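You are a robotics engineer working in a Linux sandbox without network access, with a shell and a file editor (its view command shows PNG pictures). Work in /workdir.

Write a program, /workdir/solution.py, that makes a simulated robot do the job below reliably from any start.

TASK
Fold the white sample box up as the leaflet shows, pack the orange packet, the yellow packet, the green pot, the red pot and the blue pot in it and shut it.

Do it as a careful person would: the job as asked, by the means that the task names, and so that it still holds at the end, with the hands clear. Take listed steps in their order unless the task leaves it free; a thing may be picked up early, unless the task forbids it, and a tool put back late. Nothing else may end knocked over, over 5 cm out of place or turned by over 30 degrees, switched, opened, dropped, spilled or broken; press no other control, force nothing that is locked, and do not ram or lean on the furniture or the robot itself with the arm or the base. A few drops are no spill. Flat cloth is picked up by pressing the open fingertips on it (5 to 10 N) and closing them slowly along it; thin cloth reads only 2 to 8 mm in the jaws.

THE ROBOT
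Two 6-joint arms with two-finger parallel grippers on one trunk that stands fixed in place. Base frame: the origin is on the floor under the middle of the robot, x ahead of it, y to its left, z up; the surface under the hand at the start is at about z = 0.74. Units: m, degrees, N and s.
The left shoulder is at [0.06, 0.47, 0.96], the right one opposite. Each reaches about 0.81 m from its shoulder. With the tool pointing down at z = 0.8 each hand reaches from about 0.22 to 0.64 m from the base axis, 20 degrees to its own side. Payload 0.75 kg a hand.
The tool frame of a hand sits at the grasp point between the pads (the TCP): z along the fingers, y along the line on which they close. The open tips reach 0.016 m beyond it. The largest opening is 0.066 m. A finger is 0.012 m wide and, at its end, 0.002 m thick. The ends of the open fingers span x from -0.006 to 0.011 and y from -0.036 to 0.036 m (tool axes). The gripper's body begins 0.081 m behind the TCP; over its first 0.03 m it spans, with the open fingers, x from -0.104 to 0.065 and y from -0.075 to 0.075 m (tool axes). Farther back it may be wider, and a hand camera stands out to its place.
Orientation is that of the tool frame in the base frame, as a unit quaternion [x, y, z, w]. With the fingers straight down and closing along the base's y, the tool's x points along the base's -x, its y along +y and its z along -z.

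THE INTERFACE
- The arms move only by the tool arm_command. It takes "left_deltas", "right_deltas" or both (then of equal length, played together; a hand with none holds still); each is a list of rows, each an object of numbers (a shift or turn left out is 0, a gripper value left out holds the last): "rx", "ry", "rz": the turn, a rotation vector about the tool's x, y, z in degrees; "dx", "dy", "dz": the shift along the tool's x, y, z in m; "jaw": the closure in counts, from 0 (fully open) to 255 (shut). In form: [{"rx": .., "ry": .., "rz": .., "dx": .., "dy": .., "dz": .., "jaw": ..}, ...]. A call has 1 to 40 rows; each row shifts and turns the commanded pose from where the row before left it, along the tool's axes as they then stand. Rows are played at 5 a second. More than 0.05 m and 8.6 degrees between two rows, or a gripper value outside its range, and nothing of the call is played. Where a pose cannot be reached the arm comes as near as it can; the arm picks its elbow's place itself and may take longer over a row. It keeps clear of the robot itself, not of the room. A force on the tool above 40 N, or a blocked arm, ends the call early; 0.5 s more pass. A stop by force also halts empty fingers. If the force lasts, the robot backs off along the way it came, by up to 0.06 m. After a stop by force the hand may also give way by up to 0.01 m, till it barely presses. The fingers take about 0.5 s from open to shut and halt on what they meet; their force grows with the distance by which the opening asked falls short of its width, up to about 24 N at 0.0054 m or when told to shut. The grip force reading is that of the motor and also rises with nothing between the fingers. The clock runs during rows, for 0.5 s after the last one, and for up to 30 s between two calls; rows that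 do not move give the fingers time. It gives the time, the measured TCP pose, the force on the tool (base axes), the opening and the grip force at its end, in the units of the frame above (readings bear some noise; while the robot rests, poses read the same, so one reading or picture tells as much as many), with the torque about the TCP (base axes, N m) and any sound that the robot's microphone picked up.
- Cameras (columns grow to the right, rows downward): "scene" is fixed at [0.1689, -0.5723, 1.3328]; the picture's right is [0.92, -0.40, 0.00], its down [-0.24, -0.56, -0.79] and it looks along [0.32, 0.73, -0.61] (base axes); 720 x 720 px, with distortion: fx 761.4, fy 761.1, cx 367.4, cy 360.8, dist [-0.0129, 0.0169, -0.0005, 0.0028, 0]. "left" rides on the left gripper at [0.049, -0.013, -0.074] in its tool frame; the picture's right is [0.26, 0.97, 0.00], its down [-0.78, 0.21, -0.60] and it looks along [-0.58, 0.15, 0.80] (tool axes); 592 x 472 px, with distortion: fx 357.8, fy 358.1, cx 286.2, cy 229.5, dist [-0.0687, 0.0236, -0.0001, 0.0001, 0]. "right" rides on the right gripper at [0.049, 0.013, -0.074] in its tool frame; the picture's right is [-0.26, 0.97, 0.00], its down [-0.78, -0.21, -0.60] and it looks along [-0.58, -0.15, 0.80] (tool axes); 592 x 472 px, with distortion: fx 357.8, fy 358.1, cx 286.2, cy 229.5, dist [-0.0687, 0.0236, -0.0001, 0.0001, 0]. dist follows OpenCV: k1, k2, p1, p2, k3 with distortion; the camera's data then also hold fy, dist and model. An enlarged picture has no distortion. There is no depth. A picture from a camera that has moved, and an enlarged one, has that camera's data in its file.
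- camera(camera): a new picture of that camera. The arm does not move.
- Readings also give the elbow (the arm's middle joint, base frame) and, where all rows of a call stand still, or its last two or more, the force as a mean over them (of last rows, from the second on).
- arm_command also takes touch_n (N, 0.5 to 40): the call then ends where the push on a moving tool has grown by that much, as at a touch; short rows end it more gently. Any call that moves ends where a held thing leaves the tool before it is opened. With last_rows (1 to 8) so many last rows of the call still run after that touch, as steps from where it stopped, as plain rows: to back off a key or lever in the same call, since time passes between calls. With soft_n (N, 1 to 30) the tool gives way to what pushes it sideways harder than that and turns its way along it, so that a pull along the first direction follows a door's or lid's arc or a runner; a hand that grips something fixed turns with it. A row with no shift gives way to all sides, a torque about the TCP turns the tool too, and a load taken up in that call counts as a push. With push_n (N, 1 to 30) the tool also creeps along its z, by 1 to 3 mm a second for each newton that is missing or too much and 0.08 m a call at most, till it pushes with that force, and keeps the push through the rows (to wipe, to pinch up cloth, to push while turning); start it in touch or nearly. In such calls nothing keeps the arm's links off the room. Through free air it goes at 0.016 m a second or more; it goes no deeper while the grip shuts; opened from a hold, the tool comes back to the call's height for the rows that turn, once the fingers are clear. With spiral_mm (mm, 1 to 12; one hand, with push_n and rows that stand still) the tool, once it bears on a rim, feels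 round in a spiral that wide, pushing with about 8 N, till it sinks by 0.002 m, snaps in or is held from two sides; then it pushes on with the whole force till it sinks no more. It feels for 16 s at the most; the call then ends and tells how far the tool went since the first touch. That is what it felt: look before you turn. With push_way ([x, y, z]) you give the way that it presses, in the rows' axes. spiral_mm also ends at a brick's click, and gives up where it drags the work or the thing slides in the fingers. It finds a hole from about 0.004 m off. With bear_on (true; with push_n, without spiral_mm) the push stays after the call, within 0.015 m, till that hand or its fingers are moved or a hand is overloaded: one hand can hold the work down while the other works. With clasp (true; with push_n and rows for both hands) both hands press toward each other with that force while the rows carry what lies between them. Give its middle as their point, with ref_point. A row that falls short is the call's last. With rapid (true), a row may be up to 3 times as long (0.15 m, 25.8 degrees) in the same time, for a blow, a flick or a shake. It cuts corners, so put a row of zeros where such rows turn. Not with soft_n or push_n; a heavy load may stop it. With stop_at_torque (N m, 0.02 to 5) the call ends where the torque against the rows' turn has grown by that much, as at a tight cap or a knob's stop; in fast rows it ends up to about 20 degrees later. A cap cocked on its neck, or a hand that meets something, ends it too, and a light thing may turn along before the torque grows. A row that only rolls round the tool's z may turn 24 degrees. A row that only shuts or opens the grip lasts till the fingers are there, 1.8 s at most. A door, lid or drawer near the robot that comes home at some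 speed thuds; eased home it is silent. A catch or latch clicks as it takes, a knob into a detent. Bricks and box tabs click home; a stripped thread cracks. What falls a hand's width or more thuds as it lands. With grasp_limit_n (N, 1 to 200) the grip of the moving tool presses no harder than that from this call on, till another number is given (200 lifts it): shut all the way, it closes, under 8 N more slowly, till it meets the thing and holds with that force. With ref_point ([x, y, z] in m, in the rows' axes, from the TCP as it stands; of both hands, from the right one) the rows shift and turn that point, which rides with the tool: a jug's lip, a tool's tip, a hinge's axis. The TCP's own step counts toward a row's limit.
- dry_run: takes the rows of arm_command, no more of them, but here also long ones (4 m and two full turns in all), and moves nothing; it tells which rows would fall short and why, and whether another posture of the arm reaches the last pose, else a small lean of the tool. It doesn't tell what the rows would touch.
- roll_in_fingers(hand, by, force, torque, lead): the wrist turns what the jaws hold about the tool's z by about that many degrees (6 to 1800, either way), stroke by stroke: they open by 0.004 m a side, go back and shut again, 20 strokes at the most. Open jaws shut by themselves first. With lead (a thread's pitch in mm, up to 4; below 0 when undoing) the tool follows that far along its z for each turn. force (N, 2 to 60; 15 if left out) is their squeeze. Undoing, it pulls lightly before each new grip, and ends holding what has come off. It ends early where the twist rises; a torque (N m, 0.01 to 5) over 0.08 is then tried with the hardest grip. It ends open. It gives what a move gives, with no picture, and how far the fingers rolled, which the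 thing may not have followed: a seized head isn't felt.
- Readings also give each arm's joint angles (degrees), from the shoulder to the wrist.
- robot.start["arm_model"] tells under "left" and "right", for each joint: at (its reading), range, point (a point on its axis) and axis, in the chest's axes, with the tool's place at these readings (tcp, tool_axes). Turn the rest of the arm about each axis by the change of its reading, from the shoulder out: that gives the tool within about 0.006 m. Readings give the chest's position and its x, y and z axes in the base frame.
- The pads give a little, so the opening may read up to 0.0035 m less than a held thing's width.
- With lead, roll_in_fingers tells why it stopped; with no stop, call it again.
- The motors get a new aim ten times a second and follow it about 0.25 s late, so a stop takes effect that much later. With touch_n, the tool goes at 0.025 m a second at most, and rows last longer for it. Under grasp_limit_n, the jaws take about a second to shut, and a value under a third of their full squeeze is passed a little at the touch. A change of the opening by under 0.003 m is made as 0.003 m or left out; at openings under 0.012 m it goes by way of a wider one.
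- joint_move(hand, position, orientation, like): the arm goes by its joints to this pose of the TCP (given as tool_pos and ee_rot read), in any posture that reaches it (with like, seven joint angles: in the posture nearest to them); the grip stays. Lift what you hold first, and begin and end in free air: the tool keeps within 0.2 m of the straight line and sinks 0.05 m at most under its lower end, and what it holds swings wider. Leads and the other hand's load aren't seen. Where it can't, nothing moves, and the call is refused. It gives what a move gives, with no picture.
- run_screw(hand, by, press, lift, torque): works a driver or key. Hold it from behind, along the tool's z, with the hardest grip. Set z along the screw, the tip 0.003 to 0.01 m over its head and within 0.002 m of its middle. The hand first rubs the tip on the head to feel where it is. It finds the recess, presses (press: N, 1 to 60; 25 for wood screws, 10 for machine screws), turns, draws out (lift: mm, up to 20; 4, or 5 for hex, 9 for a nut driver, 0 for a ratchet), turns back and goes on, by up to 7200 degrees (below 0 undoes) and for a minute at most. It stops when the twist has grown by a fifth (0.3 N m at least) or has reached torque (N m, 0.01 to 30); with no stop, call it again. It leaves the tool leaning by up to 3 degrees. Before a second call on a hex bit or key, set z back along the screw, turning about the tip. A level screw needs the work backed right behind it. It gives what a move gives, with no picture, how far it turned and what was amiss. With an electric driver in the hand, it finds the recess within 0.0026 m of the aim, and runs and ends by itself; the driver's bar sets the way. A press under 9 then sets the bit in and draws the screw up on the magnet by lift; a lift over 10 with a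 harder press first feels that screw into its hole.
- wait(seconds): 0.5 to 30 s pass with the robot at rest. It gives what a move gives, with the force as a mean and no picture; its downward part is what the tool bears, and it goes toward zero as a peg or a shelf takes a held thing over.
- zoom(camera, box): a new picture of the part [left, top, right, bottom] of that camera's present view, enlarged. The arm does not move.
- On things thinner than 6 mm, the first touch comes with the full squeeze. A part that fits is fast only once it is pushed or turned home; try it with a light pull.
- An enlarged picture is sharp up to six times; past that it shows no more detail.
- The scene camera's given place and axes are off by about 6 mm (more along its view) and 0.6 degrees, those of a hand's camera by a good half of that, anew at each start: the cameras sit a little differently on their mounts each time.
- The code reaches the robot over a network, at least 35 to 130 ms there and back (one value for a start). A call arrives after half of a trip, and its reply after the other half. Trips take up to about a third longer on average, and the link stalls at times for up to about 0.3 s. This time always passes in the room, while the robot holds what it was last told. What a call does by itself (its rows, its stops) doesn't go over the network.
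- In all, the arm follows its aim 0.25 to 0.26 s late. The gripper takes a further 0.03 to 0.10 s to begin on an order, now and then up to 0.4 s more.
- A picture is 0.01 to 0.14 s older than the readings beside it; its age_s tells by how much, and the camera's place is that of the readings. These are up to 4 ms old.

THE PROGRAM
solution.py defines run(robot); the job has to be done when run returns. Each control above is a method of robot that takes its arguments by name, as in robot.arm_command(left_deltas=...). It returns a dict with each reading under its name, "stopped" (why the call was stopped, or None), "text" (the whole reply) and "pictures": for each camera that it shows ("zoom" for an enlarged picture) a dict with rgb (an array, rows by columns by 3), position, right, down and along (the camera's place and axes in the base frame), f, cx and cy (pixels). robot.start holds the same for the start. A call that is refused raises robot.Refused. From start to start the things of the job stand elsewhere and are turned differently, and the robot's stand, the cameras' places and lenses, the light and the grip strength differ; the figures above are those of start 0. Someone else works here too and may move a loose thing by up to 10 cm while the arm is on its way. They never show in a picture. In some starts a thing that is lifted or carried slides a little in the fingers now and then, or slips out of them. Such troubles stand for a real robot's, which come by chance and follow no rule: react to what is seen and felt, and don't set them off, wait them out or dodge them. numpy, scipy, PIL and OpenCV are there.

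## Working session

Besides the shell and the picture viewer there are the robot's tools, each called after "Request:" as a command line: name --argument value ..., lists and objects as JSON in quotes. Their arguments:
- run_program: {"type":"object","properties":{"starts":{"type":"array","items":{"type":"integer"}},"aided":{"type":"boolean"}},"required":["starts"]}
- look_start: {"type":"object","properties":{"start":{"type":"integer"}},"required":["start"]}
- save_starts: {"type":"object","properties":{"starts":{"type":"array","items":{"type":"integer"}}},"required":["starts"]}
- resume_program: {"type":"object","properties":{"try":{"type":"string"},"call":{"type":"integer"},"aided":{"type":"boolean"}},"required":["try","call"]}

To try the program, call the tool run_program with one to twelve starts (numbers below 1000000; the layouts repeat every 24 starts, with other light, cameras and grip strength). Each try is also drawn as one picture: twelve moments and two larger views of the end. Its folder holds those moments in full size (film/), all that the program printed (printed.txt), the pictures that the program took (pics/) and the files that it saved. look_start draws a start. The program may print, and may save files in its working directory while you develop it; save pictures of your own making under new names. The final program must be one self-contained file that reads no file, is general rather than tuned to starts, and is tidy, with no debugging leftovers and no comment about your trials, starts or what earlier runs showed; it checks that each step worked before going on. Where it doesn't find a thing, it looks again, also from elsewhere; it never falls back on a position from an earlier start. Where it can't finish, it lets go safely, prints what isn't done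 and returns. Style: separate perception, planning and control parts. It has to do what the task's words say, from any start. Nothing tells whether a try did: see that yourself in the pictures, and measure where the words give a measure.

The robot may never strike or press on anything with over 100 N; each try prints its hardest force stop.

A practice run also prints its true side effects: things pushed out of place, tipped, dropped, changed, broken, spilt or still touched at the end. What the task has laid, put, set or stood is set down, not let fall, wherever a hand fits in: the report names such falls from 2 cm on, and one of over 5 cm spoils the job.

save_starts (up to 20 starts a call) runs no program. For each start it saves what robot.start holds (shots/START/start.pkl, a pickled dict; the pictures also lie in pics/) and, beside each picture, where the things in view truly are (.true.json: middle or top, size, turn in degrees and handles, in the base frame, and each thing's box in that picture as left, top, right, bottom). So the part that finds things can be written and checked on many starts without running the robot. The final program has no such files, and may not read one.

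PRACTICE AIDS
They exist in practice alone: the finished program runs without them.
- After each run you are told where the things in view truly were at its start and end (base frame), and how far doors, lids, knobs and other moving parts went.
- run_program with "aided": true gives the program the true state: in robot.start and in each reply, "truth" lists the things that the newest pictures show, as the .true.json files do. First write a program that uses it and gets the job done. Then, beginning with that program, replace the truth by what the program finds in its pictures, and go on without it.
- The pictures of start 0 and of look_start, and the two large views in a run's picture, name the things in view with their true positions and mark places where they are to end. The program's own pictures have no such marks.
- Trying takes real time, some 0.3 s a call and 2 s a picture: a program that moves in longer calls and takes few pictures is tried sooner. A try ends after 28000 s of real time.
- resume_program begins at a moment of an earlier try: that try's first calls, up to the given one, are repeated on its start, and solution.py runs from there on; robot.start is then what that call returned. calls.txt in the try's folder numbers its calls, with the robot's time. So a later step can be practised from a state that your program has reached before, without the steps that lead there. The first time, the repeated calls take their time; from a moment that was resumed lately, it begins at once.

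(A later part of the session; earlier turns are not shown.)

View /workdir/a.png

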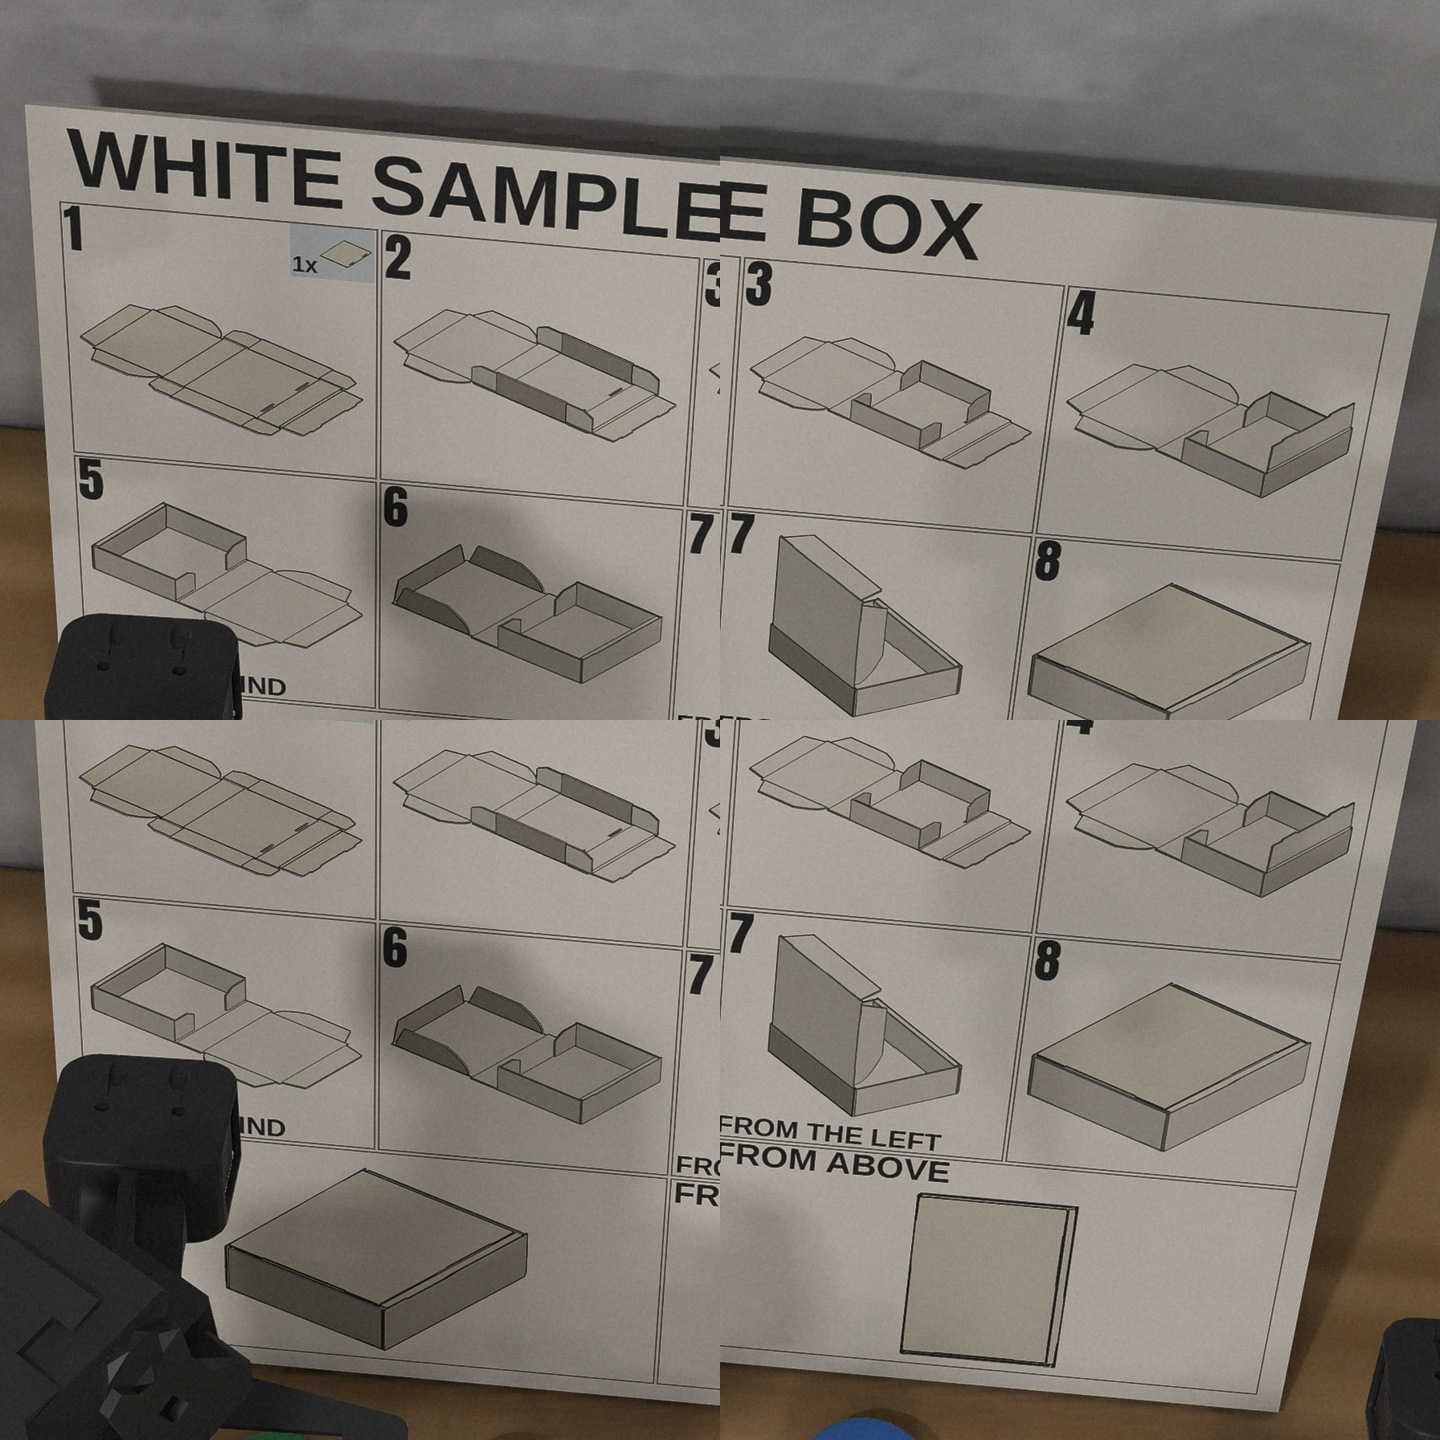

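View /workdir/b.png

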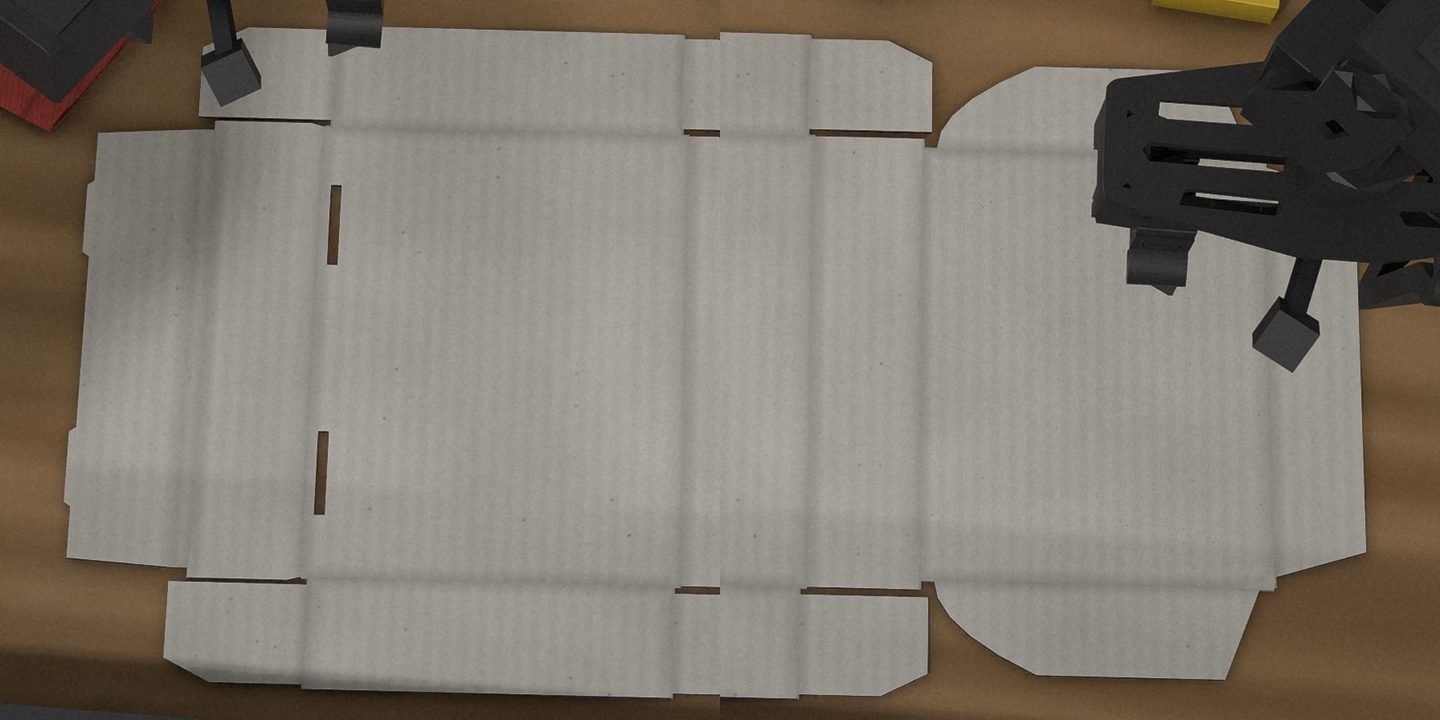

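```bash
mkdir -p /workdir/dev; cd /workdir; cat > dev/util.py <<'E'
import numpy as np, cv2, json, pickle, glob
def proj(c,P):
    P=np.asarray(P,float); d=P-np.asarray(c['position'])
    z=d@np.asarray(c['along']); x=d@np.asarray(c['right'])/z; y=d@np.asarray(c['down'])/z
    if c.get('dist') is not None:
        k1,k2,p1,p2,k3=c['dist']; r2=np.minimum(x*x+y*y,3); s=1+k1*r2+k2*r2*r2+k3*r2**3
        x,y=x*s+2*p1*x*y+p2*(r2+2*x*x), y*s+p1*(r2+2*y*y)+2*p2*x*y
    return np.stack([c['f']*x+c['cx'],c.get('fy',c['f'])*y+c['cy']],-1)
def load(png):
    c=json.load(open(png[:-4]+'.json')); c['rgb']=cv2.imread(png)[:,:,::-1].copy(); return c
def ortho(c,o,ex,ey,w,h,res):
    j,i=np.meshgrid(np.arange(w),np.arange(h))
    P=np.asarray(o)+j[...,None]*res*np.asarray(ex)+i[...,None]*res*np.asarray(ey)
    uv=proj(c,P).astype(np.float32)
    return cv2.remap(c['rgb'],uv[...,0],uv[...,1],cv2.INTER_LINEAR)
E
python3 - <<'E'
import sys; sys.path.insert(0,'/workdir/dev')
from util import *
ims=[]
for s in range(24):
    d=pickle.load(open(f'/workdir/shots/{s}/start.pkl','rb'))
    im=ortho(d['pictures']['scene'],[0.75,0.5,0.741],[0,-1,0],[-1,0,0],400,280,0.0025)[:,:,::-1].copy()
    for x in (0.2,0.4,0.6): cv2.line(im,(0,int((0.75-x)/0.0025)),(400,int((0.75-x)/0.0025)),(0,255,255),1)
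    for y in (-0.3,0,0.3): cv2.line(im,(int((0.5-y)/0.0025),0),(int((0.5-y)/0.0025),280),(0,255,255),1)
    cv2.putText(im,str(s),(5,25),0,0.8,(0,255,0),2); ims.append(im)
cv2.imwrite('/workdir/a.jpg',np.vstack([np.hstack(ims[i*4:i*4+4]) for i in range(6)]))
E
cat > solution.py <<'E'
import numpy as np, json, time
def show(r,t0):
    print('%.2f'%(time.time()-t0), r['t'], r['left_tool_pos'], r['left_ee_rot'], r['left_contact_force'], r['left_grip_width'], r['stopped'], list(r.get('pictures',{}).keys()), len(r.get('truth',[])))
def run(robot):
    show(robot.start,time.time())
    for k in range(4):
        t0=time.time(); r=robot.arm_command(left_deltas=[{}]*3); show(r,t0)
    print(r['text'])
    for k in range(4):
        t0=time.time(); r=robot.arm_command(left_deltas=[{'dz':0.01}]*2); show(r,t0)
    for k in range(4):
        t0=time.time(); r=robot.arm_command(left_deltas=[{'dz':-0.01}]*2); show(r,t0)
    for k in range(6):
        t0=time.time(); r=robot.arm_command(left_deltas=[{'dy':0.001}]); show(r,t0)
    for k in range(6):
        t0=time.time(); r=robot.arm_command(left_deltas=[{'dy':-0.001}]); show(r,t0)
    t0=time.time(); r=robot.arm_command(left_deltas=[{'jaw':255}]+[{}]*39); show(r,t0)
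    t0=time.time(); r=robot.camera(camera='left'); print(time.time()-t0, r.keys())
    t0=time.time(); r=robot.dry_run(left_deltas=[{'dx':-0.3},{'dx':-0.3}]); print(time.time()-t0, r)
    t0=time.time(); r=robot.wait(seconds=1); print(time.time()-t0, r.keys())
E
```

```text
(no output)
```

Request:
run_program --starts '[0]' --aided true

```text
start 0: the program ran to its end; ended at 33 s after 28 calls; force stops 0; side effects: none; picture: runs/004_start0/film.png
truly, at the start (base frame, m): white sample box middle [0.345, 0.124, 0.741], turned 168.0 degrees; orange packet middle [0.554, -0.001, 0.75], turned -91.0 degrees; white sample box inside top [0.345, 0.122, 0.743], turned 168.0 degrees; yellow packet middle [0.535, -0.083, 0.75], turned -55.0 degrees; green pot middle [0.55, 0.24, 0.75], turned -82.0 degrees; red pot middle [0.55, 0.158, 0.75], turned -102.0 degrees; blue pot middle [0.542, 0.08, 0.75], turned -84.0 degrees; white sample box wall top middle [0.374, 0.254, 0.741], turned to -0.0 degrees (shut 90.0, open 0.0); white sample box inner wall middle [0.38, 0.28, 0.741], turned to -0.0 degrees (shut 90.0, open 0.0); white sample box front wall middle [0.368, 0.227, 0.741], turned to -0.0 degrees (shut 90.0, open 0.0); white sample box right front ear middle [0.246, 0.256, 0.741], turned to -0.0 degrees (shut 90.0, open 0.0); white sample box lid middle [0.301, -0.077, 0.741], turned to 0.0 degrees (shut 90.0, open 0.0); white sample box lid flap middle [0.28, -0.171, 0.741], turned to 0.0 degrees (shut 90.0, open 0.0); white sample box right lid wing middle [0.188, -0.055, 0.741], turned to 0.0 degrees (shut 90.0, open 0.0); white sample box back wall middle [0.323, 0.021, 0.741], turned to -0.0 degrees (shut 90.0, open 0.0);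 white sample box right side middle [0.223, 0.151, 0.741], turned to 0.0 degrees (shut 90.0, open 0.0)
truly, at the end (base frame, m): white sample box middle [0.345, 0.124, 0.741], turned 168.0 degrees; orange packet middle [0.554, -0.001, 0.75], turned -91.0 degrees; white sample box inside top [0.345, 0.122, 0.743], turned 168.0 degrees; yellow packet middle [0.535, -0.083, 0.75], turned -55.0 degrees; green pot middle [0.55, 0.24, 0.75], turned -82.0 degrees; red pot middle [0.55, 0.158, 0.75], turned -102.0 degrees; blue pot middle [0.542, 0.08, 0.75], turned -84.0 degrees; white sample box wall top middle [0.374, 0.254, 0.741], turned to -0.0 degrees (shut 90.0, open 0.0); white sample box inner wall middle [0.38, 0.28, 0.741], turned to -0.0 degrees (shut 90.0, open 0.0); white sample box front wall middle [0.368, 0.227, 0.741], turned to -0.0 degrees (shut 90.0, open 0.0); white sample box right front ear middle [0.246, 0.256, 0.741], turned to -0.0 degrees (shut 90.0, open 0.0); white sample box lid middle [0.301, -0.077, 0.741], turned to 0.0 degrees (shut 90.0, open 0.0); white sample box lid flap middle [0.28, -0.171, 0.741], turned to 0.0 degrees (shut 90.0, open 0.0); white sample box right lid wing middle [0.188, -0.055, 0.741], turned to 0.0 degrees (shut 90.0, open 0.0); white sample box back wall middle [0.323, 0.021, 0.741], turned to -0.0 degrees (shut 90.0, open 0.0); white sample box right side middle [0.223, 0.151, 0.741], turned to 0.0 degrees (shut 90.0, open 0.0)
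truly, parts that move: white sample box wall top turns from 90 (shut) to 0 (open) degrees: -0 at the start, -0 to -0 on the way, -0 at the end; white sample box inner wall turns from 90 (shut) to 0 (open) degrees: -0 at the start, -0 to -0 on the way, -0 at the end; white sample box front wall turns from 90 (shut) to 0 (open) degrees: -0 at the start, -0 to -0 on the way, -0 at the end; white sample box right front ear turns from 90 (shut) to 0 (open) degrees: -0 at the start, -0 to -0 on the way, -0 at the end; white sample box lid turns from 90 (shut) to 0 (open) degrees: 0 at the start, 0 to 0 on the way, 0 at the end; white sample box lid flap turns from 90 (shut) to 0 (open) degrees: 0 at the start, 0 to 0 on the way, 0 at the end; white sample box right lid wing turns from 90 (shut) to 0 (open) degrees: 0 at the start, 0 to 0 on the way, 0 at the end; white sample box back wall turns from 90 (shut) to 0 (open) degrees: -0 at the start, -0 to -0 on the way, -0 at the end
 0, 'foot_top_z': [0.74, 0.761]}, {'name': 'blue pot', 'centre': [0.542, 0.08, 0.75], 'size': [0.048, 0.048, 0.021], 'yaw': -84.0, 'tilt': 0, 'foot_top_z': [0.74, 0.761]}, {'name': 'white sample box wall top', 'centre': [0.374, 0.254, 0.741], 'moves': 'turns', 'axis': [0.98, -0.22, 0.0], 'pivot': [0.373, 0.251, 0.741], 'now': -0.0, 'shut_open': [90.0, 0.0]}, {'name': 'white sample box inner wall', 'centre': [0.38, 0.28, 0.741], 'handles': [[0.383, 0.296, 0.741]], 'moves': 'turns', 'axis': [0.98, -0.22, 0.0], 'pivot': [0.375, 0.257, 0.741], 'now': -0.0, 'shut_open': [90.0, 0.0]}, {'name': 'white sample box front wall', 'centre': [0.368, 0.227, 0.741], 'moves': 'turns', 'axis': [0.98, -0.22, 0.0], 'pivot': [0.363, 0.204, 0.741], 'now': -0.0, 'shut_open': [90.0, 0.0]}, {'name': 'white sample box right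 front ear', 'centre': [0.246, 0.256, 0.741], 'handles': [[0.255, 0.277, 0.741]], 'moves': 'turns', 'axis': [0.98, -0.22, 0.0], 'pivot': [0.239, 0.228, 0.741], 'now': -0.0, 'shut_open': [90.0, 0.0]}, {'name': 'white sample box lid', 'centre': [0.301, -0.077, 0.741], 'moves': 'turns', 'axis': [-0.98, 0.22, 0.0], 'pivot': [0.317, -0.002, 0.741], 'now': 0.0, 'shut_open': [90.0, 0.0]}, {'name': 'white sample box lid flap', 'centre': [0.28, -0.171, 0.741], 'handles': [[0.278, -0.183, 0.741]], 'moves': 'turns', 'axis': [-0.98, 0.22, 0.0], 'pivot': [0.285, -0.152, 0.741], 'now': 0.0, 'shut_open': [90.0, 0.0]}, {'name': 'white sample box right lid wing', 'centre': [0.188, -0.055, 0.741], 'handles': [[0.172, -0.063, 0.741]], 'moves': 'turns', 'axis': [0.22, 0.98, 0.0], 'pivot': [0.206, -0.057, 0.741], 'now': 0.0, 'shut_open': [90.0, 0.0]}, {'name': 'white sample box back wall', 'centre': [0.323, 0.021, 0.741], 'moves': 'turns', 'axis': [-0.98, 0.22, 0.0], 'pivot': [0.328, 0.044, 0.741], 'now': -0.0, 'shut_open': [90.0, 0.0]}, {'name': 'white sample box right side', 'centre': [0.223, 0.151, 0.741], 'moves': 'turns', 'axis': [0.22, 0.98, 0.0], 'pivot': [0.246, 0.146, 0.741], 'now': 0.0, 'shut_open': [90.0, 0.0]}], 'pictures': {}}
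0.875443696975708 dict_keys(['stopped', 'text', 't', 'left_tool_pos', 'left_ee_rot', 'left_contact_force', 'left_mean force', 'left_wrist_torque', 'left_grip_width', 'left_grasp_force', 'left_joint angles', 'left_elbow', 'right_tool_pos', 'right_ee_rot', 'right_contact_force', 'right_mean force', 'right_wrist_torque', 'right_grip_width', 'right_grasp_force', 'right_joint angles', 'right_elbow', 'chest position', 'chest axes', 'truth', 'pictures'])
```

View /workdir/a.jpg

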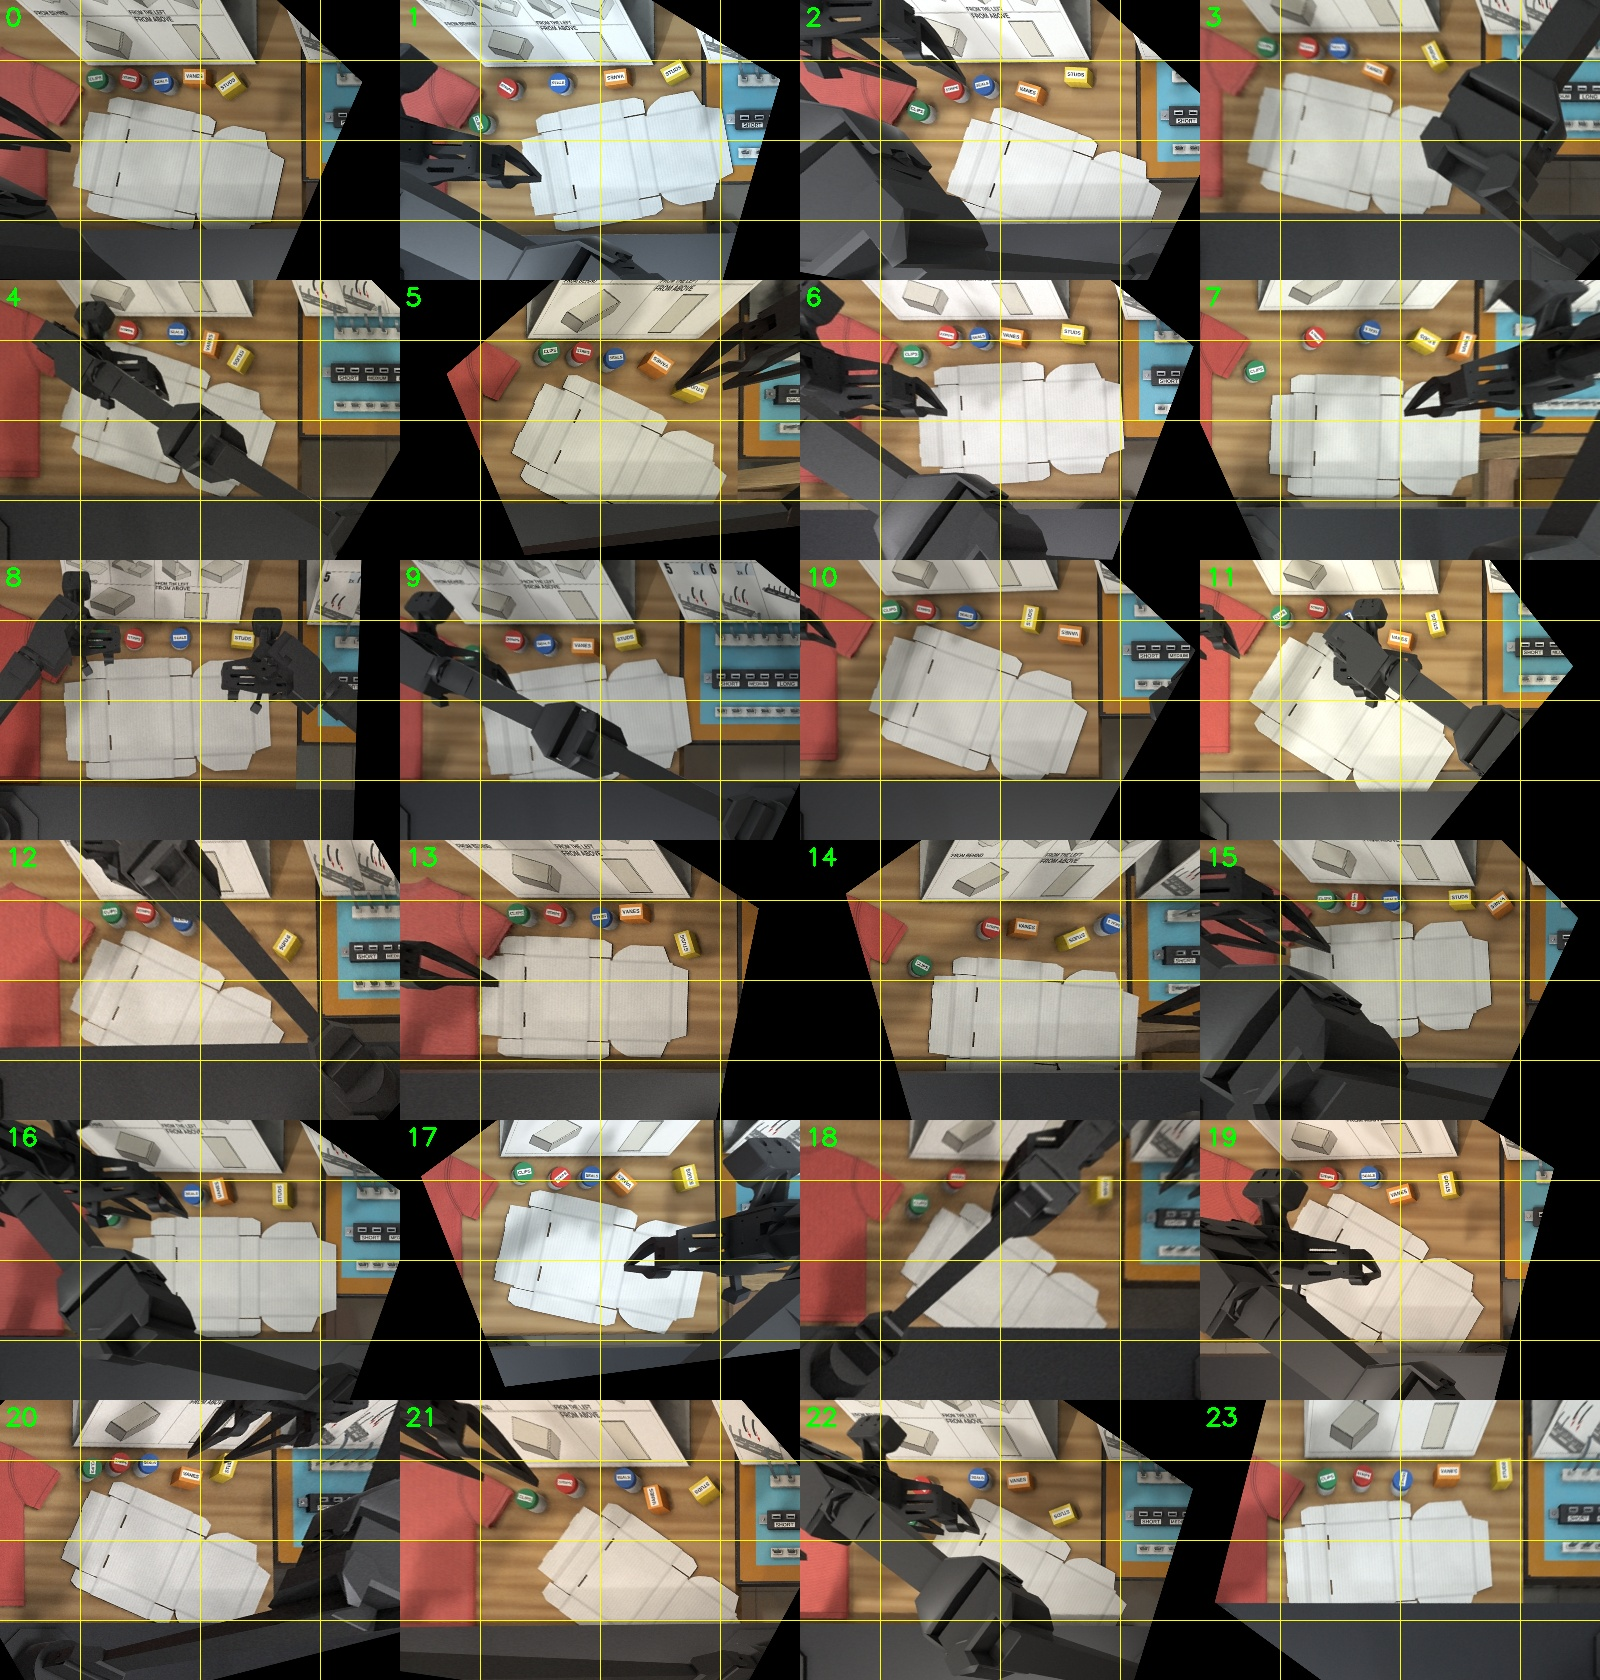

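```bash
cd /workdir; cut -c1-420 runs/004_start0/printed.txt | head -60; ls runs/004_start0/pics | head -20; cat runs/004_start0/calls.txt | tail -5; grep -o "'text': '[^']*'" runs/004_start0/printed.txt | cut -c1-800
```

```text
0.00 0.0 [0.324, 0.2645, 1.0398] [0.001, 1.0, 0.004, -0.005] [0.0, -0.8, 0.2] 0.066 None ['scene', 'right', 'left'] 16
0.78 1.2 [0.3241, 0.2647, 1.0397] [0.001, 1.0, 0.004, -0.005] [-0.2, -0.6, 0.5] 0.066 None [] 16
0.78 2.4 [0.3241, 0.2647, 1.0397] [0.001, 1.0, 0.004, -0.005] [0.8, 0.3, 0.5] 0.066 None [] 16
0.71 3.6 [0.3241, 0.2647, 1.0397] [0.001, 1.0, 0.004, -0.005] [0.8, -0.2, -0.3] 0.066 None [] 16
0.70 4.8 [0.324, 0.2647, 1.0396] [0.001, 1.0, 0.004, -0.005] [0.5, 0.4, 0.8] 0.066 None [] 16
t: 4.8
left_tool_pos: [0.324, 0.2647, 1.0396]
left_ee_rot: [0.001, 1.0, 0.004, -0.005]
left_contact_force: [0.5, 0.4, 0.8]
left_mean force: [0.53, -0.28, 0.17]
left_wrist_torque: [-0.02, 0.02, -0.02]
left_grip_width: 0.066
left_grasp_force: 0.1
left_joint angles: [37.9, -4.1, 0.0, 98.7, -0.1, 86.1, 37.8]
left_elbow: [0.09, 0.4469, 1.263]
right_tool_pos: [0.2791, -0.0705, 1.0486]
right_ee_rot: [-0.002, 1.0, -0.006, -0.002]
right_contact_force: [-1.6, -1.1, -0.7]
right_mean force: [-0.75, -0.89, -0.57]
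right_wrist_torque: [0.07, -0.02, 0.02]
right_grip_width: 0.066
right_grasp_force: 0.1
right_joint angles: [61.3, 20.3, 0.0, 64.4, 0.0, 96.1, 61.0]
right_elbow: [0.137, -0.33, 1.2209]
left joints allow a turn about the tool's z of: [210.0, -130.0]
chest position: [0.0002, 0.0, 0.96]
chest axes: [[1.0, 0.0, 0.0], [0.0, 1.0, 0.0], [0.0, 0.0, 1.0]]
0.60 5.8 [0.3243, 0.2645, 1.0236] [0.002, 1.0, 0.002, -0.001] [0.2, 0.1, 1.1] 0.066 None [] 16
1.03 6.8 [0.3247, 0.264, 1.0033] [0.002, 1.0, 0.002, -0.001] [0.1, 0.2, 1.0] 0.066 None [] 16
0.64 7.8 [0.3238, 0.2647, 0.9833] [0.002, 1.0, 0.002, -0.001] [0.4, 0.2, 1.6] 0.066 None [] 16
0.65 8.8 [0.324, 0.2645, 0.9641] [0.002, 1.0, 0.002, -0.001] [0.6, 0.4, 1.8] 0.066 None [] 16
0.64 9.8 [0.3225, 0.2659, 0.9735] [0.002, 1.0, 0.01, -0.009] [0.2, -0.6, -2.0] 0.066 None [] 16
0.67 10.8 [0.3227, 0.2656, 0.9941] [0.002, 1.0, 0.01, -0.009] [0.4, -1.1, -2.4] 0.066 None [] 16
0.65 11.7 [0.3236, 0.266, 1.0132] [0.002, 1.0, 0.01, -0.009] [0.3, -0.7, -2.9] 0.066 None [] 16
0.90 12.7 [0.3245, 0.2655, 1.0329] [0.002, 1.0, 0.01, -0.01] [0.1, 0.4, -1.8] 0.066 None [] 16
0.47 13.5 [0.3241, 0.266, 1.0334] [0.002, 1.0, 0.01, -0.01] [0.4, -0.3, -1.7] 0.066 None [] 16
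0.47 14.3 [0.3241, 0.266, 1.0339] [0.002, 1.0, 0.009, -0.01] [0.9, -0.6, -1.0] 0.066 None [] 16
0.45 15.1 [0.3245, 0.2662, 1.0342] [0.002, 1.0, 0.009, -0.01] [0.3, -2.0, -1.5] 0.066 None [] 16
0.47 15.9 [0.3246, 0.2662, 1.0344] [0.002, 1.0, 0.009, -0.01] [1.2, 0.2, -0.9] 0.066 None [] 16
0.45 16.7 [0.3249, 0.2677, 1.0359] [0.002, 1.0, 0.007, -0.008] [2.2, -2.3, 0.1] 0.066 None [] 16
0.47 17.5 [0.3249, 0.2681, 1.0371] [0.002, 1.0, 0.006, -0.007] [2.5, -3.2, 0.5] 0.066 None [] 16
0.77 18.3 [0.3248, 0.2681, 1.0371] [0.002, 1.0, 0.006, -0.007] [1.6, -1.2, 0.0] 0.066 None [] 16
0.45 19.1 [0.3248, 0.2681, 1.0372] [0.002, 1.0, 0.006, -0.007] [-0.8, 0.7, -1.1] 0.066 None [] 16
0.46 19.9 [0.3247, 0.268, 1.0373] [0.002, 1.0, 0.006, -0.007] [0.5, 0.4, -1.1] 0.066 None [] 16
0.47 20.7 [0.3243, 0.2669, 1.0373] [0.002, 1.0, 0.006, -0.006] [-0.1, 0.7, -1.8] 0.066 None [] 16
0.46 21.5 [0.3243, 0.2668, 1.0375] [0.002, 1.0, 0.006, -0.006] [-1.1, 1.3, -1.6] 0.066 None [] 16
0.46 22.2 [0.324, 0.2658, 1.0381] [0.002, 1.0, 0.005, -0.005] [-0.5, 1.0, -1.8] 0.066 None [] 16
4.42 31.2 [0.3242, 0.2648, 1.0395] [0.002, 1.0, 0.004, -0.005] [-1.8, 2.7, -0.9] 0.0 None [] 16
0.7717504501342773 dict_keys(['stopped', 'text', 'taken', 'truth', 'pictures'])
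0.14045214653015137 {'stopped': None, 'text': 'left hand would fall short: row 1, 2 (row 1: the arm is stretched; short by 0.072 m and 0.0 degrees; no clear posture reaches the last pose from here)', 'left hand would fall short': 'row 1, 2 (row 1: the arm is stretched; short by 0.072 m and 0.0 degrees; no clear posture reaches the last pose from here)', 'truth': [{'name': 'white sample box', 'centre': [0.345, 0.124, 
0.875443696975708 dict_keys(['stopped', 'text', 't', 'left_tool_pos', 'left_ee_rot', 'left_contact_force', 'left_mean force', 'left_wrist_torque', 'left_grip_width', 'left_grasp_force', 'left_joint angles', 'left_elbow', 'right_tool_pos', 'right_ee_rot', 'right_contact_force', 'right_mean force', 'right_wrist_torque', 'right_grip_width', 'right_grasp_force', 'right_joint angles', 'right_elbow', 'chest position', 'che
000_left.json
000_left.png
000_right.json
000_right.png
000_scene.json
000_scene.png
030_left.json
030_left.png
24 22.2 s arm_command
25 31.2 s arm_command
26 31.3 s camera
27 31.4 s dry_run
28 33.0 s wait
'text': 'left hand would fall short: row 1, 2 (row 1: the arm is stretched; short by 0.072 m and 0.0 degrees; no clear posture reaches the last pose from here)'
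```

```bash
cd /workdir; python3 - <<'E'
import sys; sys.path.insert(0,'/workdir/dev')
from util import *
from collections import defaultdict
acc=defaultdict(list)
for s in range(24):
    T={}
    for c in ['scene','left','right']:
        for t in json.load(open(f'/workdir/shots/{s}/pics/000_{c}.true.json'))['things']: T[t['name']]=t
    b=T['white sample box']; a=np.radians(b['yaw']-180); R=np.array([[np.cos(a),np.sin(a),0],[-np.sin(a),np.cos(a),0],[0,0,1]])
    for n,t in T.items():
        if 'pivot' in t and 'white' in n:
            acc[n].append(np.r_[R@(np.array(t['pivot'])-b['centre']),R@(np.array(t['centre'])-b['centre']),R@np.array(t['axis']),R@(np.array(t.get('handles',[t['centre']])[0])-b['centre'])])
np.set_printoptions(precision=1,suppress=True,linewidth=200)
for n,v in acc.items():
    m=np.mean(v,0); print(n[17:].ljust(18),len(v),'piv',m[:2]*1000,'cen',m[3:5]*1000,'ax',m[6:9],'h',m[9:11]*1000)
# ortho of zooms
ims=[]
for k in (6,7):
    c=load(f'runs/003_start8/pics/00{k}_zoom.png')
    a=np.radians(3); ex=np.array([np.cos(a),np.sin(a),0]); ey=np.array([-np.sin(a),np.cos(a),0])
    o=np.array([0.357,0.143,0.742])+0.17*ex+0.2*ey
    ims.append(ortho(c,o,-ey,-ex,1620,1020,1/3000))
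im=np.where(np.arange(1620)[None,:,None]<830,ims[0],ims[1])[:,:,::-1].copy()
im=cv2.convertScaleAbs(im,alpha=2.2,beta=-150)
for v in range(-340,201,20):
    x=int((200-v)*3); cv2.line(im,(x,0),(x,14),(0,255,0),1); cv2.putText(im,str(v),(x-14,28),0,0.4,(0,255,0),1)
for u in range(-160,161,20):
    y=int((170-u)*3); cv2.line(im,(0,y),(14,y),(0,255,0),1); cv2.putText(im,str(u),(16,y+4),0,0.4,(0,255,0),1)
cv2.imwrite('a.png',im)
E
```

```text
wall top           20 piv [ -0.1 129.7] cen [  0.1 133.1] ax [1. 0. 0.] h [  0.1 133.1]
inner wall         18 piv [ -0.  136.4] cen [ -0.2 160. ] ax [1. 0. 0.] h [ -0.3 175.8]
front wall         21 piv [-0.1 81.7] cen [ -0.  105.9] ax [1. 0. 0.] h [ -0.  105.9]
right front ear    14 piv [-126.3   78.2] cen [-125.4  107.5] ax [1. 0. 0.] h [-121.2  130.3]
lid                16 piv [  -0.  -129.5] cen [   0.1 -206.3] ax [-1. -0.  0.] h [   0.1 -206.3]
lid flap           11 piv [   0.  -282.5] cen [  -0.  -302.3] ax [-1. -0.  0.] h [   0.2 -314.7]
right lid wing     11 piv [ -97.4 -206.3] cen [-115.8 -209.2] ax [0. 1. 0.] h [-129.4 -220.1]
back wall          19 piv [ -0.  -81.6] cen [  -0.1 -105.6] ax [-1.  0.  0.] h [  -0.1 -105.6]
right side         15 piv [-101.5    0.1] cen [-125.7    0.2] ax [0. 1. 0.] h [-125.7    0.2]
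left front ear     11 piv [126.2  78.1] cen [125.4 107.5] ax [1. 0. 0.] h [115.8 130.1]
right back ear     9 piv [-126.6  -78. ] cen [-125.9 -105.1] ax [-1.  0.  0.] h [-121.6 -125.6]
left side          15 piv [101.2  -0. ] cen [125.5  -0.2] ax [-0. -1.  0.] h [125.5  -0.2]
left back ear      13 piv [126.3 -78.1] cen [ 125.4 -105.1] ax [-1. -0.  0.] h [ 115.8 -125.7]
left lid wing      13 piv [  96.8 -206.2] cen [ 115.4 -209.4] ax [ 0. -1.  0.] h [ 129.  -220.2]
```

View /workdir/a.png

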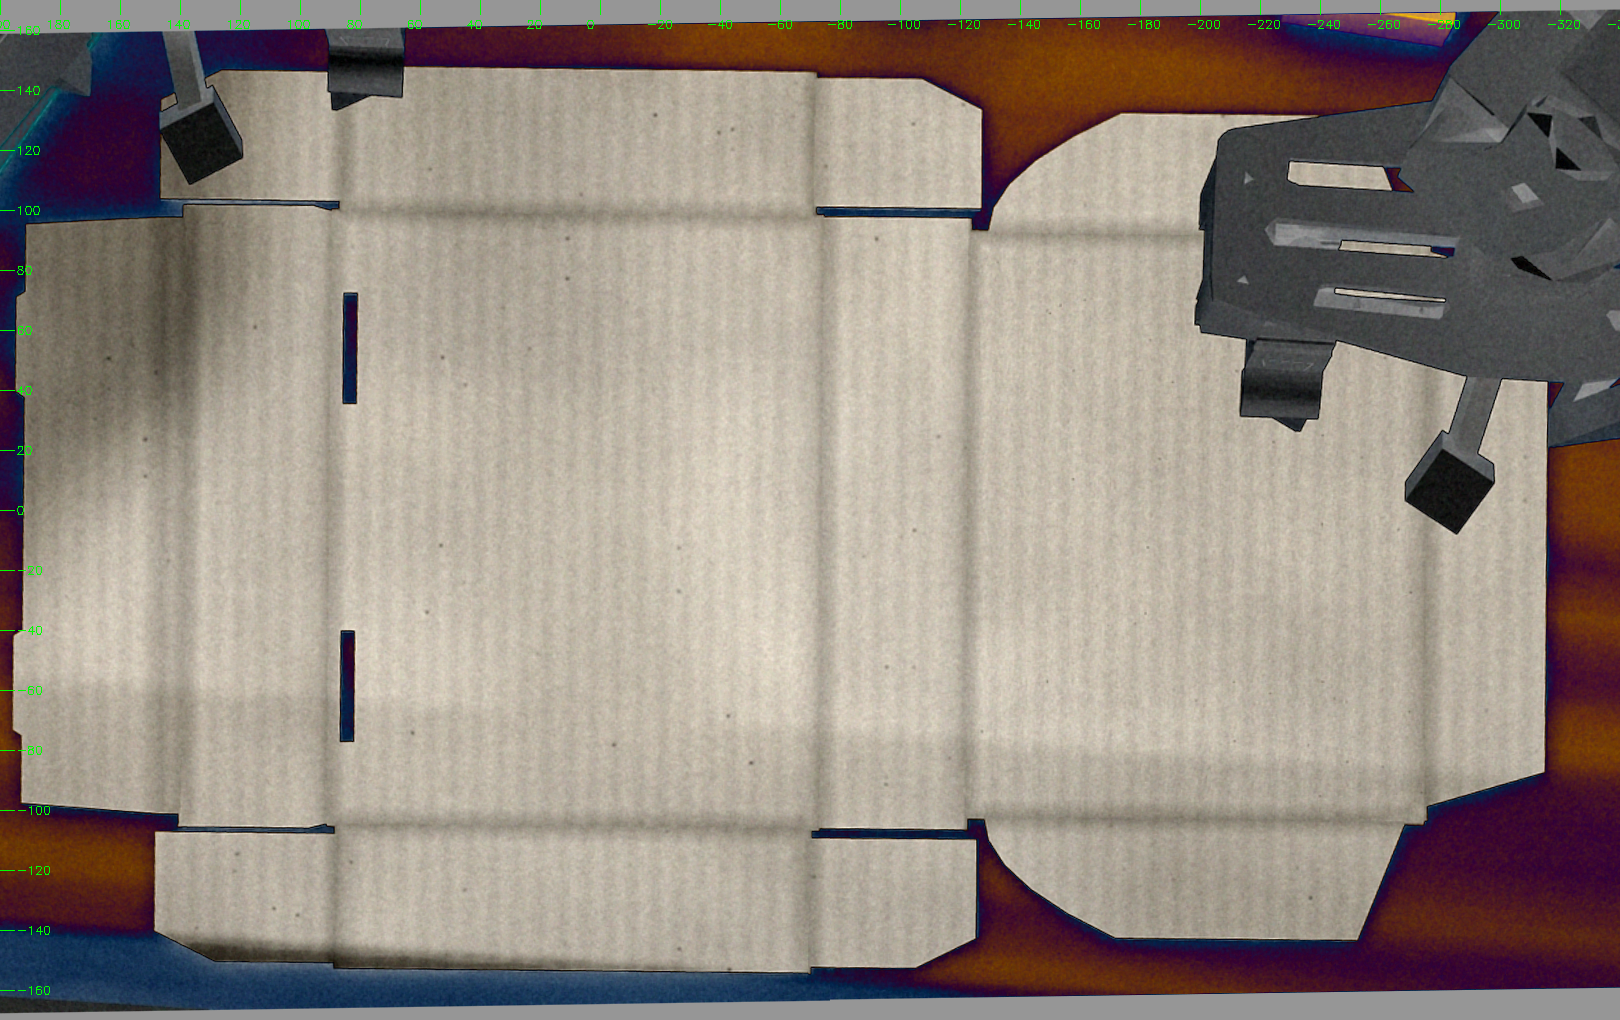

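```bash
cd /workdir; cat > dev/base.py <<'E'
import numpy as np, cv2, json, pickle, time, os
from scipy.spatial.transform import Rotation as Rot
HANDS=('left','right')
def rotv(v): return cv2.Rodrigues(np.asarray(v,float))[0]
def logr(R): return Rot.from_matrix(R).as_rotvec()
def unit(v): v=np.asarray(v,float); return v/np.linalg.norm(v)
def turn(axis,deg): return rotv(unit(axis)*np.radians(deg))
def pose(p=(0,0,0),R=None):
    T=np.eye(4); T[:3,3]=p
    if R is not None: T[:3,:3]=R
    return T
def inv(T): return pose(-T[:3,:3].T@T[:3,3],T[:3,:3].T)
def app(T,P): return np.asarray(P,float)@T[:3,:3].T+T[:3,3]
def about(point,axis,deg):
    R=turn(axis,deg); return pose(np.asarray(point)-R@np.asarray(point),R)
def blend(A,B,s): return pose(A[:3,3]*(1-s)+B[:3,3]*s,A[:3,:3]@rotv(s*logr(A[:3,:3].T@B[:3,:3])))
def axes(z,y):
    z=unit(z); y=np.asarray(y,float); y=unit(y-z*(y@z)); return np.column_stack([np.cross(y,z),y,z])
X,Y,Z=np.eye(3)
DOWN=axes(-Z,Y)
def tool(yaw=0,lean=0,toward=0):
    d=np.array([np.cos(np.radians(toward)),np.sin(np.radians(toward)),0])
    return turn(np.cross(d,Z),lean)@turn(Z,yaw)@DOWN
SH={'left':np.array([0.06,0.47,0.96]),'right':np.array([0.06,-0.47,0.96])}
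LIM=np.array([[-175,175],[-104,70],[2,178],[-175,175],[-105,126],[-175,175]],float)
UP,FORE,WR,KINK=0.3059,0.300,0.200,11.31
def ik(hand,T):
    """canonical joints: azimuth, shoulder, elbow, forearm roll, wrist pitch, wrist roll"""
    w=T[:3,3]-WR*T[:3,2]-SH[hand]; az=np.arctan2(w[1],w[0]); r=np.hypot(w[0],w[1]); d=np.linalg.norm(w)
    if d>UP+FORE-1e-4 or d<0.1: return None
    a=np.arccos((UP*UP+d*d-FORE*FORE)/(2*UP*d)); b=np.arccos((FORE*FORE+d*d-UP*UP)/(2*FORE*d)); e=np.arctan2(w[2],r)
    q2=90-np.degrees(e+a)-KINK; pitch=np.degrees(b-e); q3=pitch+90-q2
    M=(turn(Z,np.degrees(az))@turn(Y,pitch)).T@T[:3,:3]@np.array([[0,0,-1],[0,1,0],[1,0,0.]])
    q4,q5,q6=Rot.from_matrix(M).as_euler('XYX',degrees=True)
    return np.array([np.degrees(az),q2,q3,q4,q5,q6]),d
def reading(r,h): return pose(r[h+'_tool_pos'],Rot.from_quat(r[h+'_ee_rot']).as_matrix())
class Arms:
    def __init__(s,robot):
        s.robot=robot; s.last=robot.start; s.cmd={h:reading(s.last,h) for h in HANDS}; s.calls=0
    def at(s,h): return reading(s.last,h)
    def rows(s,h,way,speed,spin):
        out=[]; A=s.cmd[h]
        for w in way:
            if isinstance(w,np.ndarray):
                n=int(np.ceil(max(np.linalg.norm(w[:3,3]-A[:3,3])/(speed*.2),np.degrees(np.linalg.norm(logr(A[:3,:3].T@w[:3,:3])))/(spin*.2),1)-1e-6))
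                out+=[(blend(A,w,(k+1)/n),None) for k in range(n)]; A=w
            else: out.append((A,w))
        return out
    def move(s,left=None,right=None,speed=0.15,spin=40,**opt):
        plan={h:s.rows(h,w if isinstance(w,list) else [w],speed,spin) for h,w in (('left',left),('right',right)) if w is not None}
        n=max(len(p) for p in plan.values())
        for p in plan.values(): p+=[(p[-1][0],None)]*(n-len(p))
        for k in range(0,n,40):
            args={}
            for h,p in plan.items():
                rows=[]
                for T,jaw in p[k:k+40]:
                    D=inv(s.cmd[h])@T; s.cmd[h]=T
                    row=dict(zip(('dx','dy','dz','rx','ry','rz'),map(float,np.r_[D[:3,3],np.degrees(logr(D[:3,:3]))])))
                    if jaw is not None: row['jaw']=jaw
                    rows.append(row)
                args[h+'_deltas']=rows
            s.last=s.robot.arm_command(**args,**opt); s.calls+=1
            if s.last['stopped'] or 'push_n' in opt:
                for h in plan: s.cmd[h]=s.at(h)
            if s.last['stopped']: break
        return s.last['stopped']
    def look(s,cam):
        r=s.robot.camera(camera=cam); s.calls+=1; s.truth=r.get('truth'); return r['pictures'][cam]
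    def zoom(s,cam,box):
        r=s.robot.zoom(camera=cam,box=[int(v) for v in box]); s.calls+=1; s.truth=r.get('truth'); return r['pictures']['zoom']
def thing(truth,name):
    for t in truth or []:
        if t['name']==name: return t
def box_true(truth):
    b=thing(truth,'white sample box'); return pose([b['centre'][0],b['centre'][1],0.74],turn(Z,b['yaw']-180))
E
cat > dev/e1.py <<'E'
def run(robot):
    print(os.getcwd(), os.path.exists('/workdir/dev/base.py'))
    a=Arms(robot); B=box_true(robot.start['truth']); log=[]
    rng=np.random.default_rng(1)
    park={'left':pose([0.33,0.42,1.05],tool(-10)),'right':pose([0.33,-0.38,1.05],tool(10))}
    a.move(left=park['left'],right=park['right'])
    for h in HANDS:
        n=0
        while n<24:
            az=np.degrees(np.arctan2(*(B[:2,3]-SH[h][:2])[::-1]))
            R=tool(az+rng.uniform(-90,90),rng.uniform(0,45),az+rng.uniform(-100,100))
            look=R@np.array([-.58,0,.8])
            if look[2]>-0.55: continue
            tgt=app(B,[rng.uniform(-.06,.06),rng.uniform(-.15,.08) if h=='left' else rng.uniform(-.22,0),0])
            z=rng.uniform(0.80,0.93)
            p=tgt+look*(z-0.74)/look[2]
            T=pose(p,R); s=ik(h,T)
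            if s is None or s[1]>0.59 or abs(s[0][3])>80 or abs(s[0][5])>150 or not 15<s[0][4]<115: continue
            if p[0]<0.27 or p[0]>0.47: continue
            n+=1
            st=a.move(**{h:[T,None]})
            pic=a.look(h)
            log.append(dict(h=h,cmd=T,r={k:v for k,v in a.last.items() if k not in('truth','text')},pic=pic,st=st,ik=s[0]))
        a.move(**{h:park[h]})
    pickle.dump(dict(log=log,B=B,start=robot.start),open('log.pkl','wb'))
    print('.'*1500)
E
cat dev/base.py dev/e1.py > solution.py
```

```text
(no output)
```

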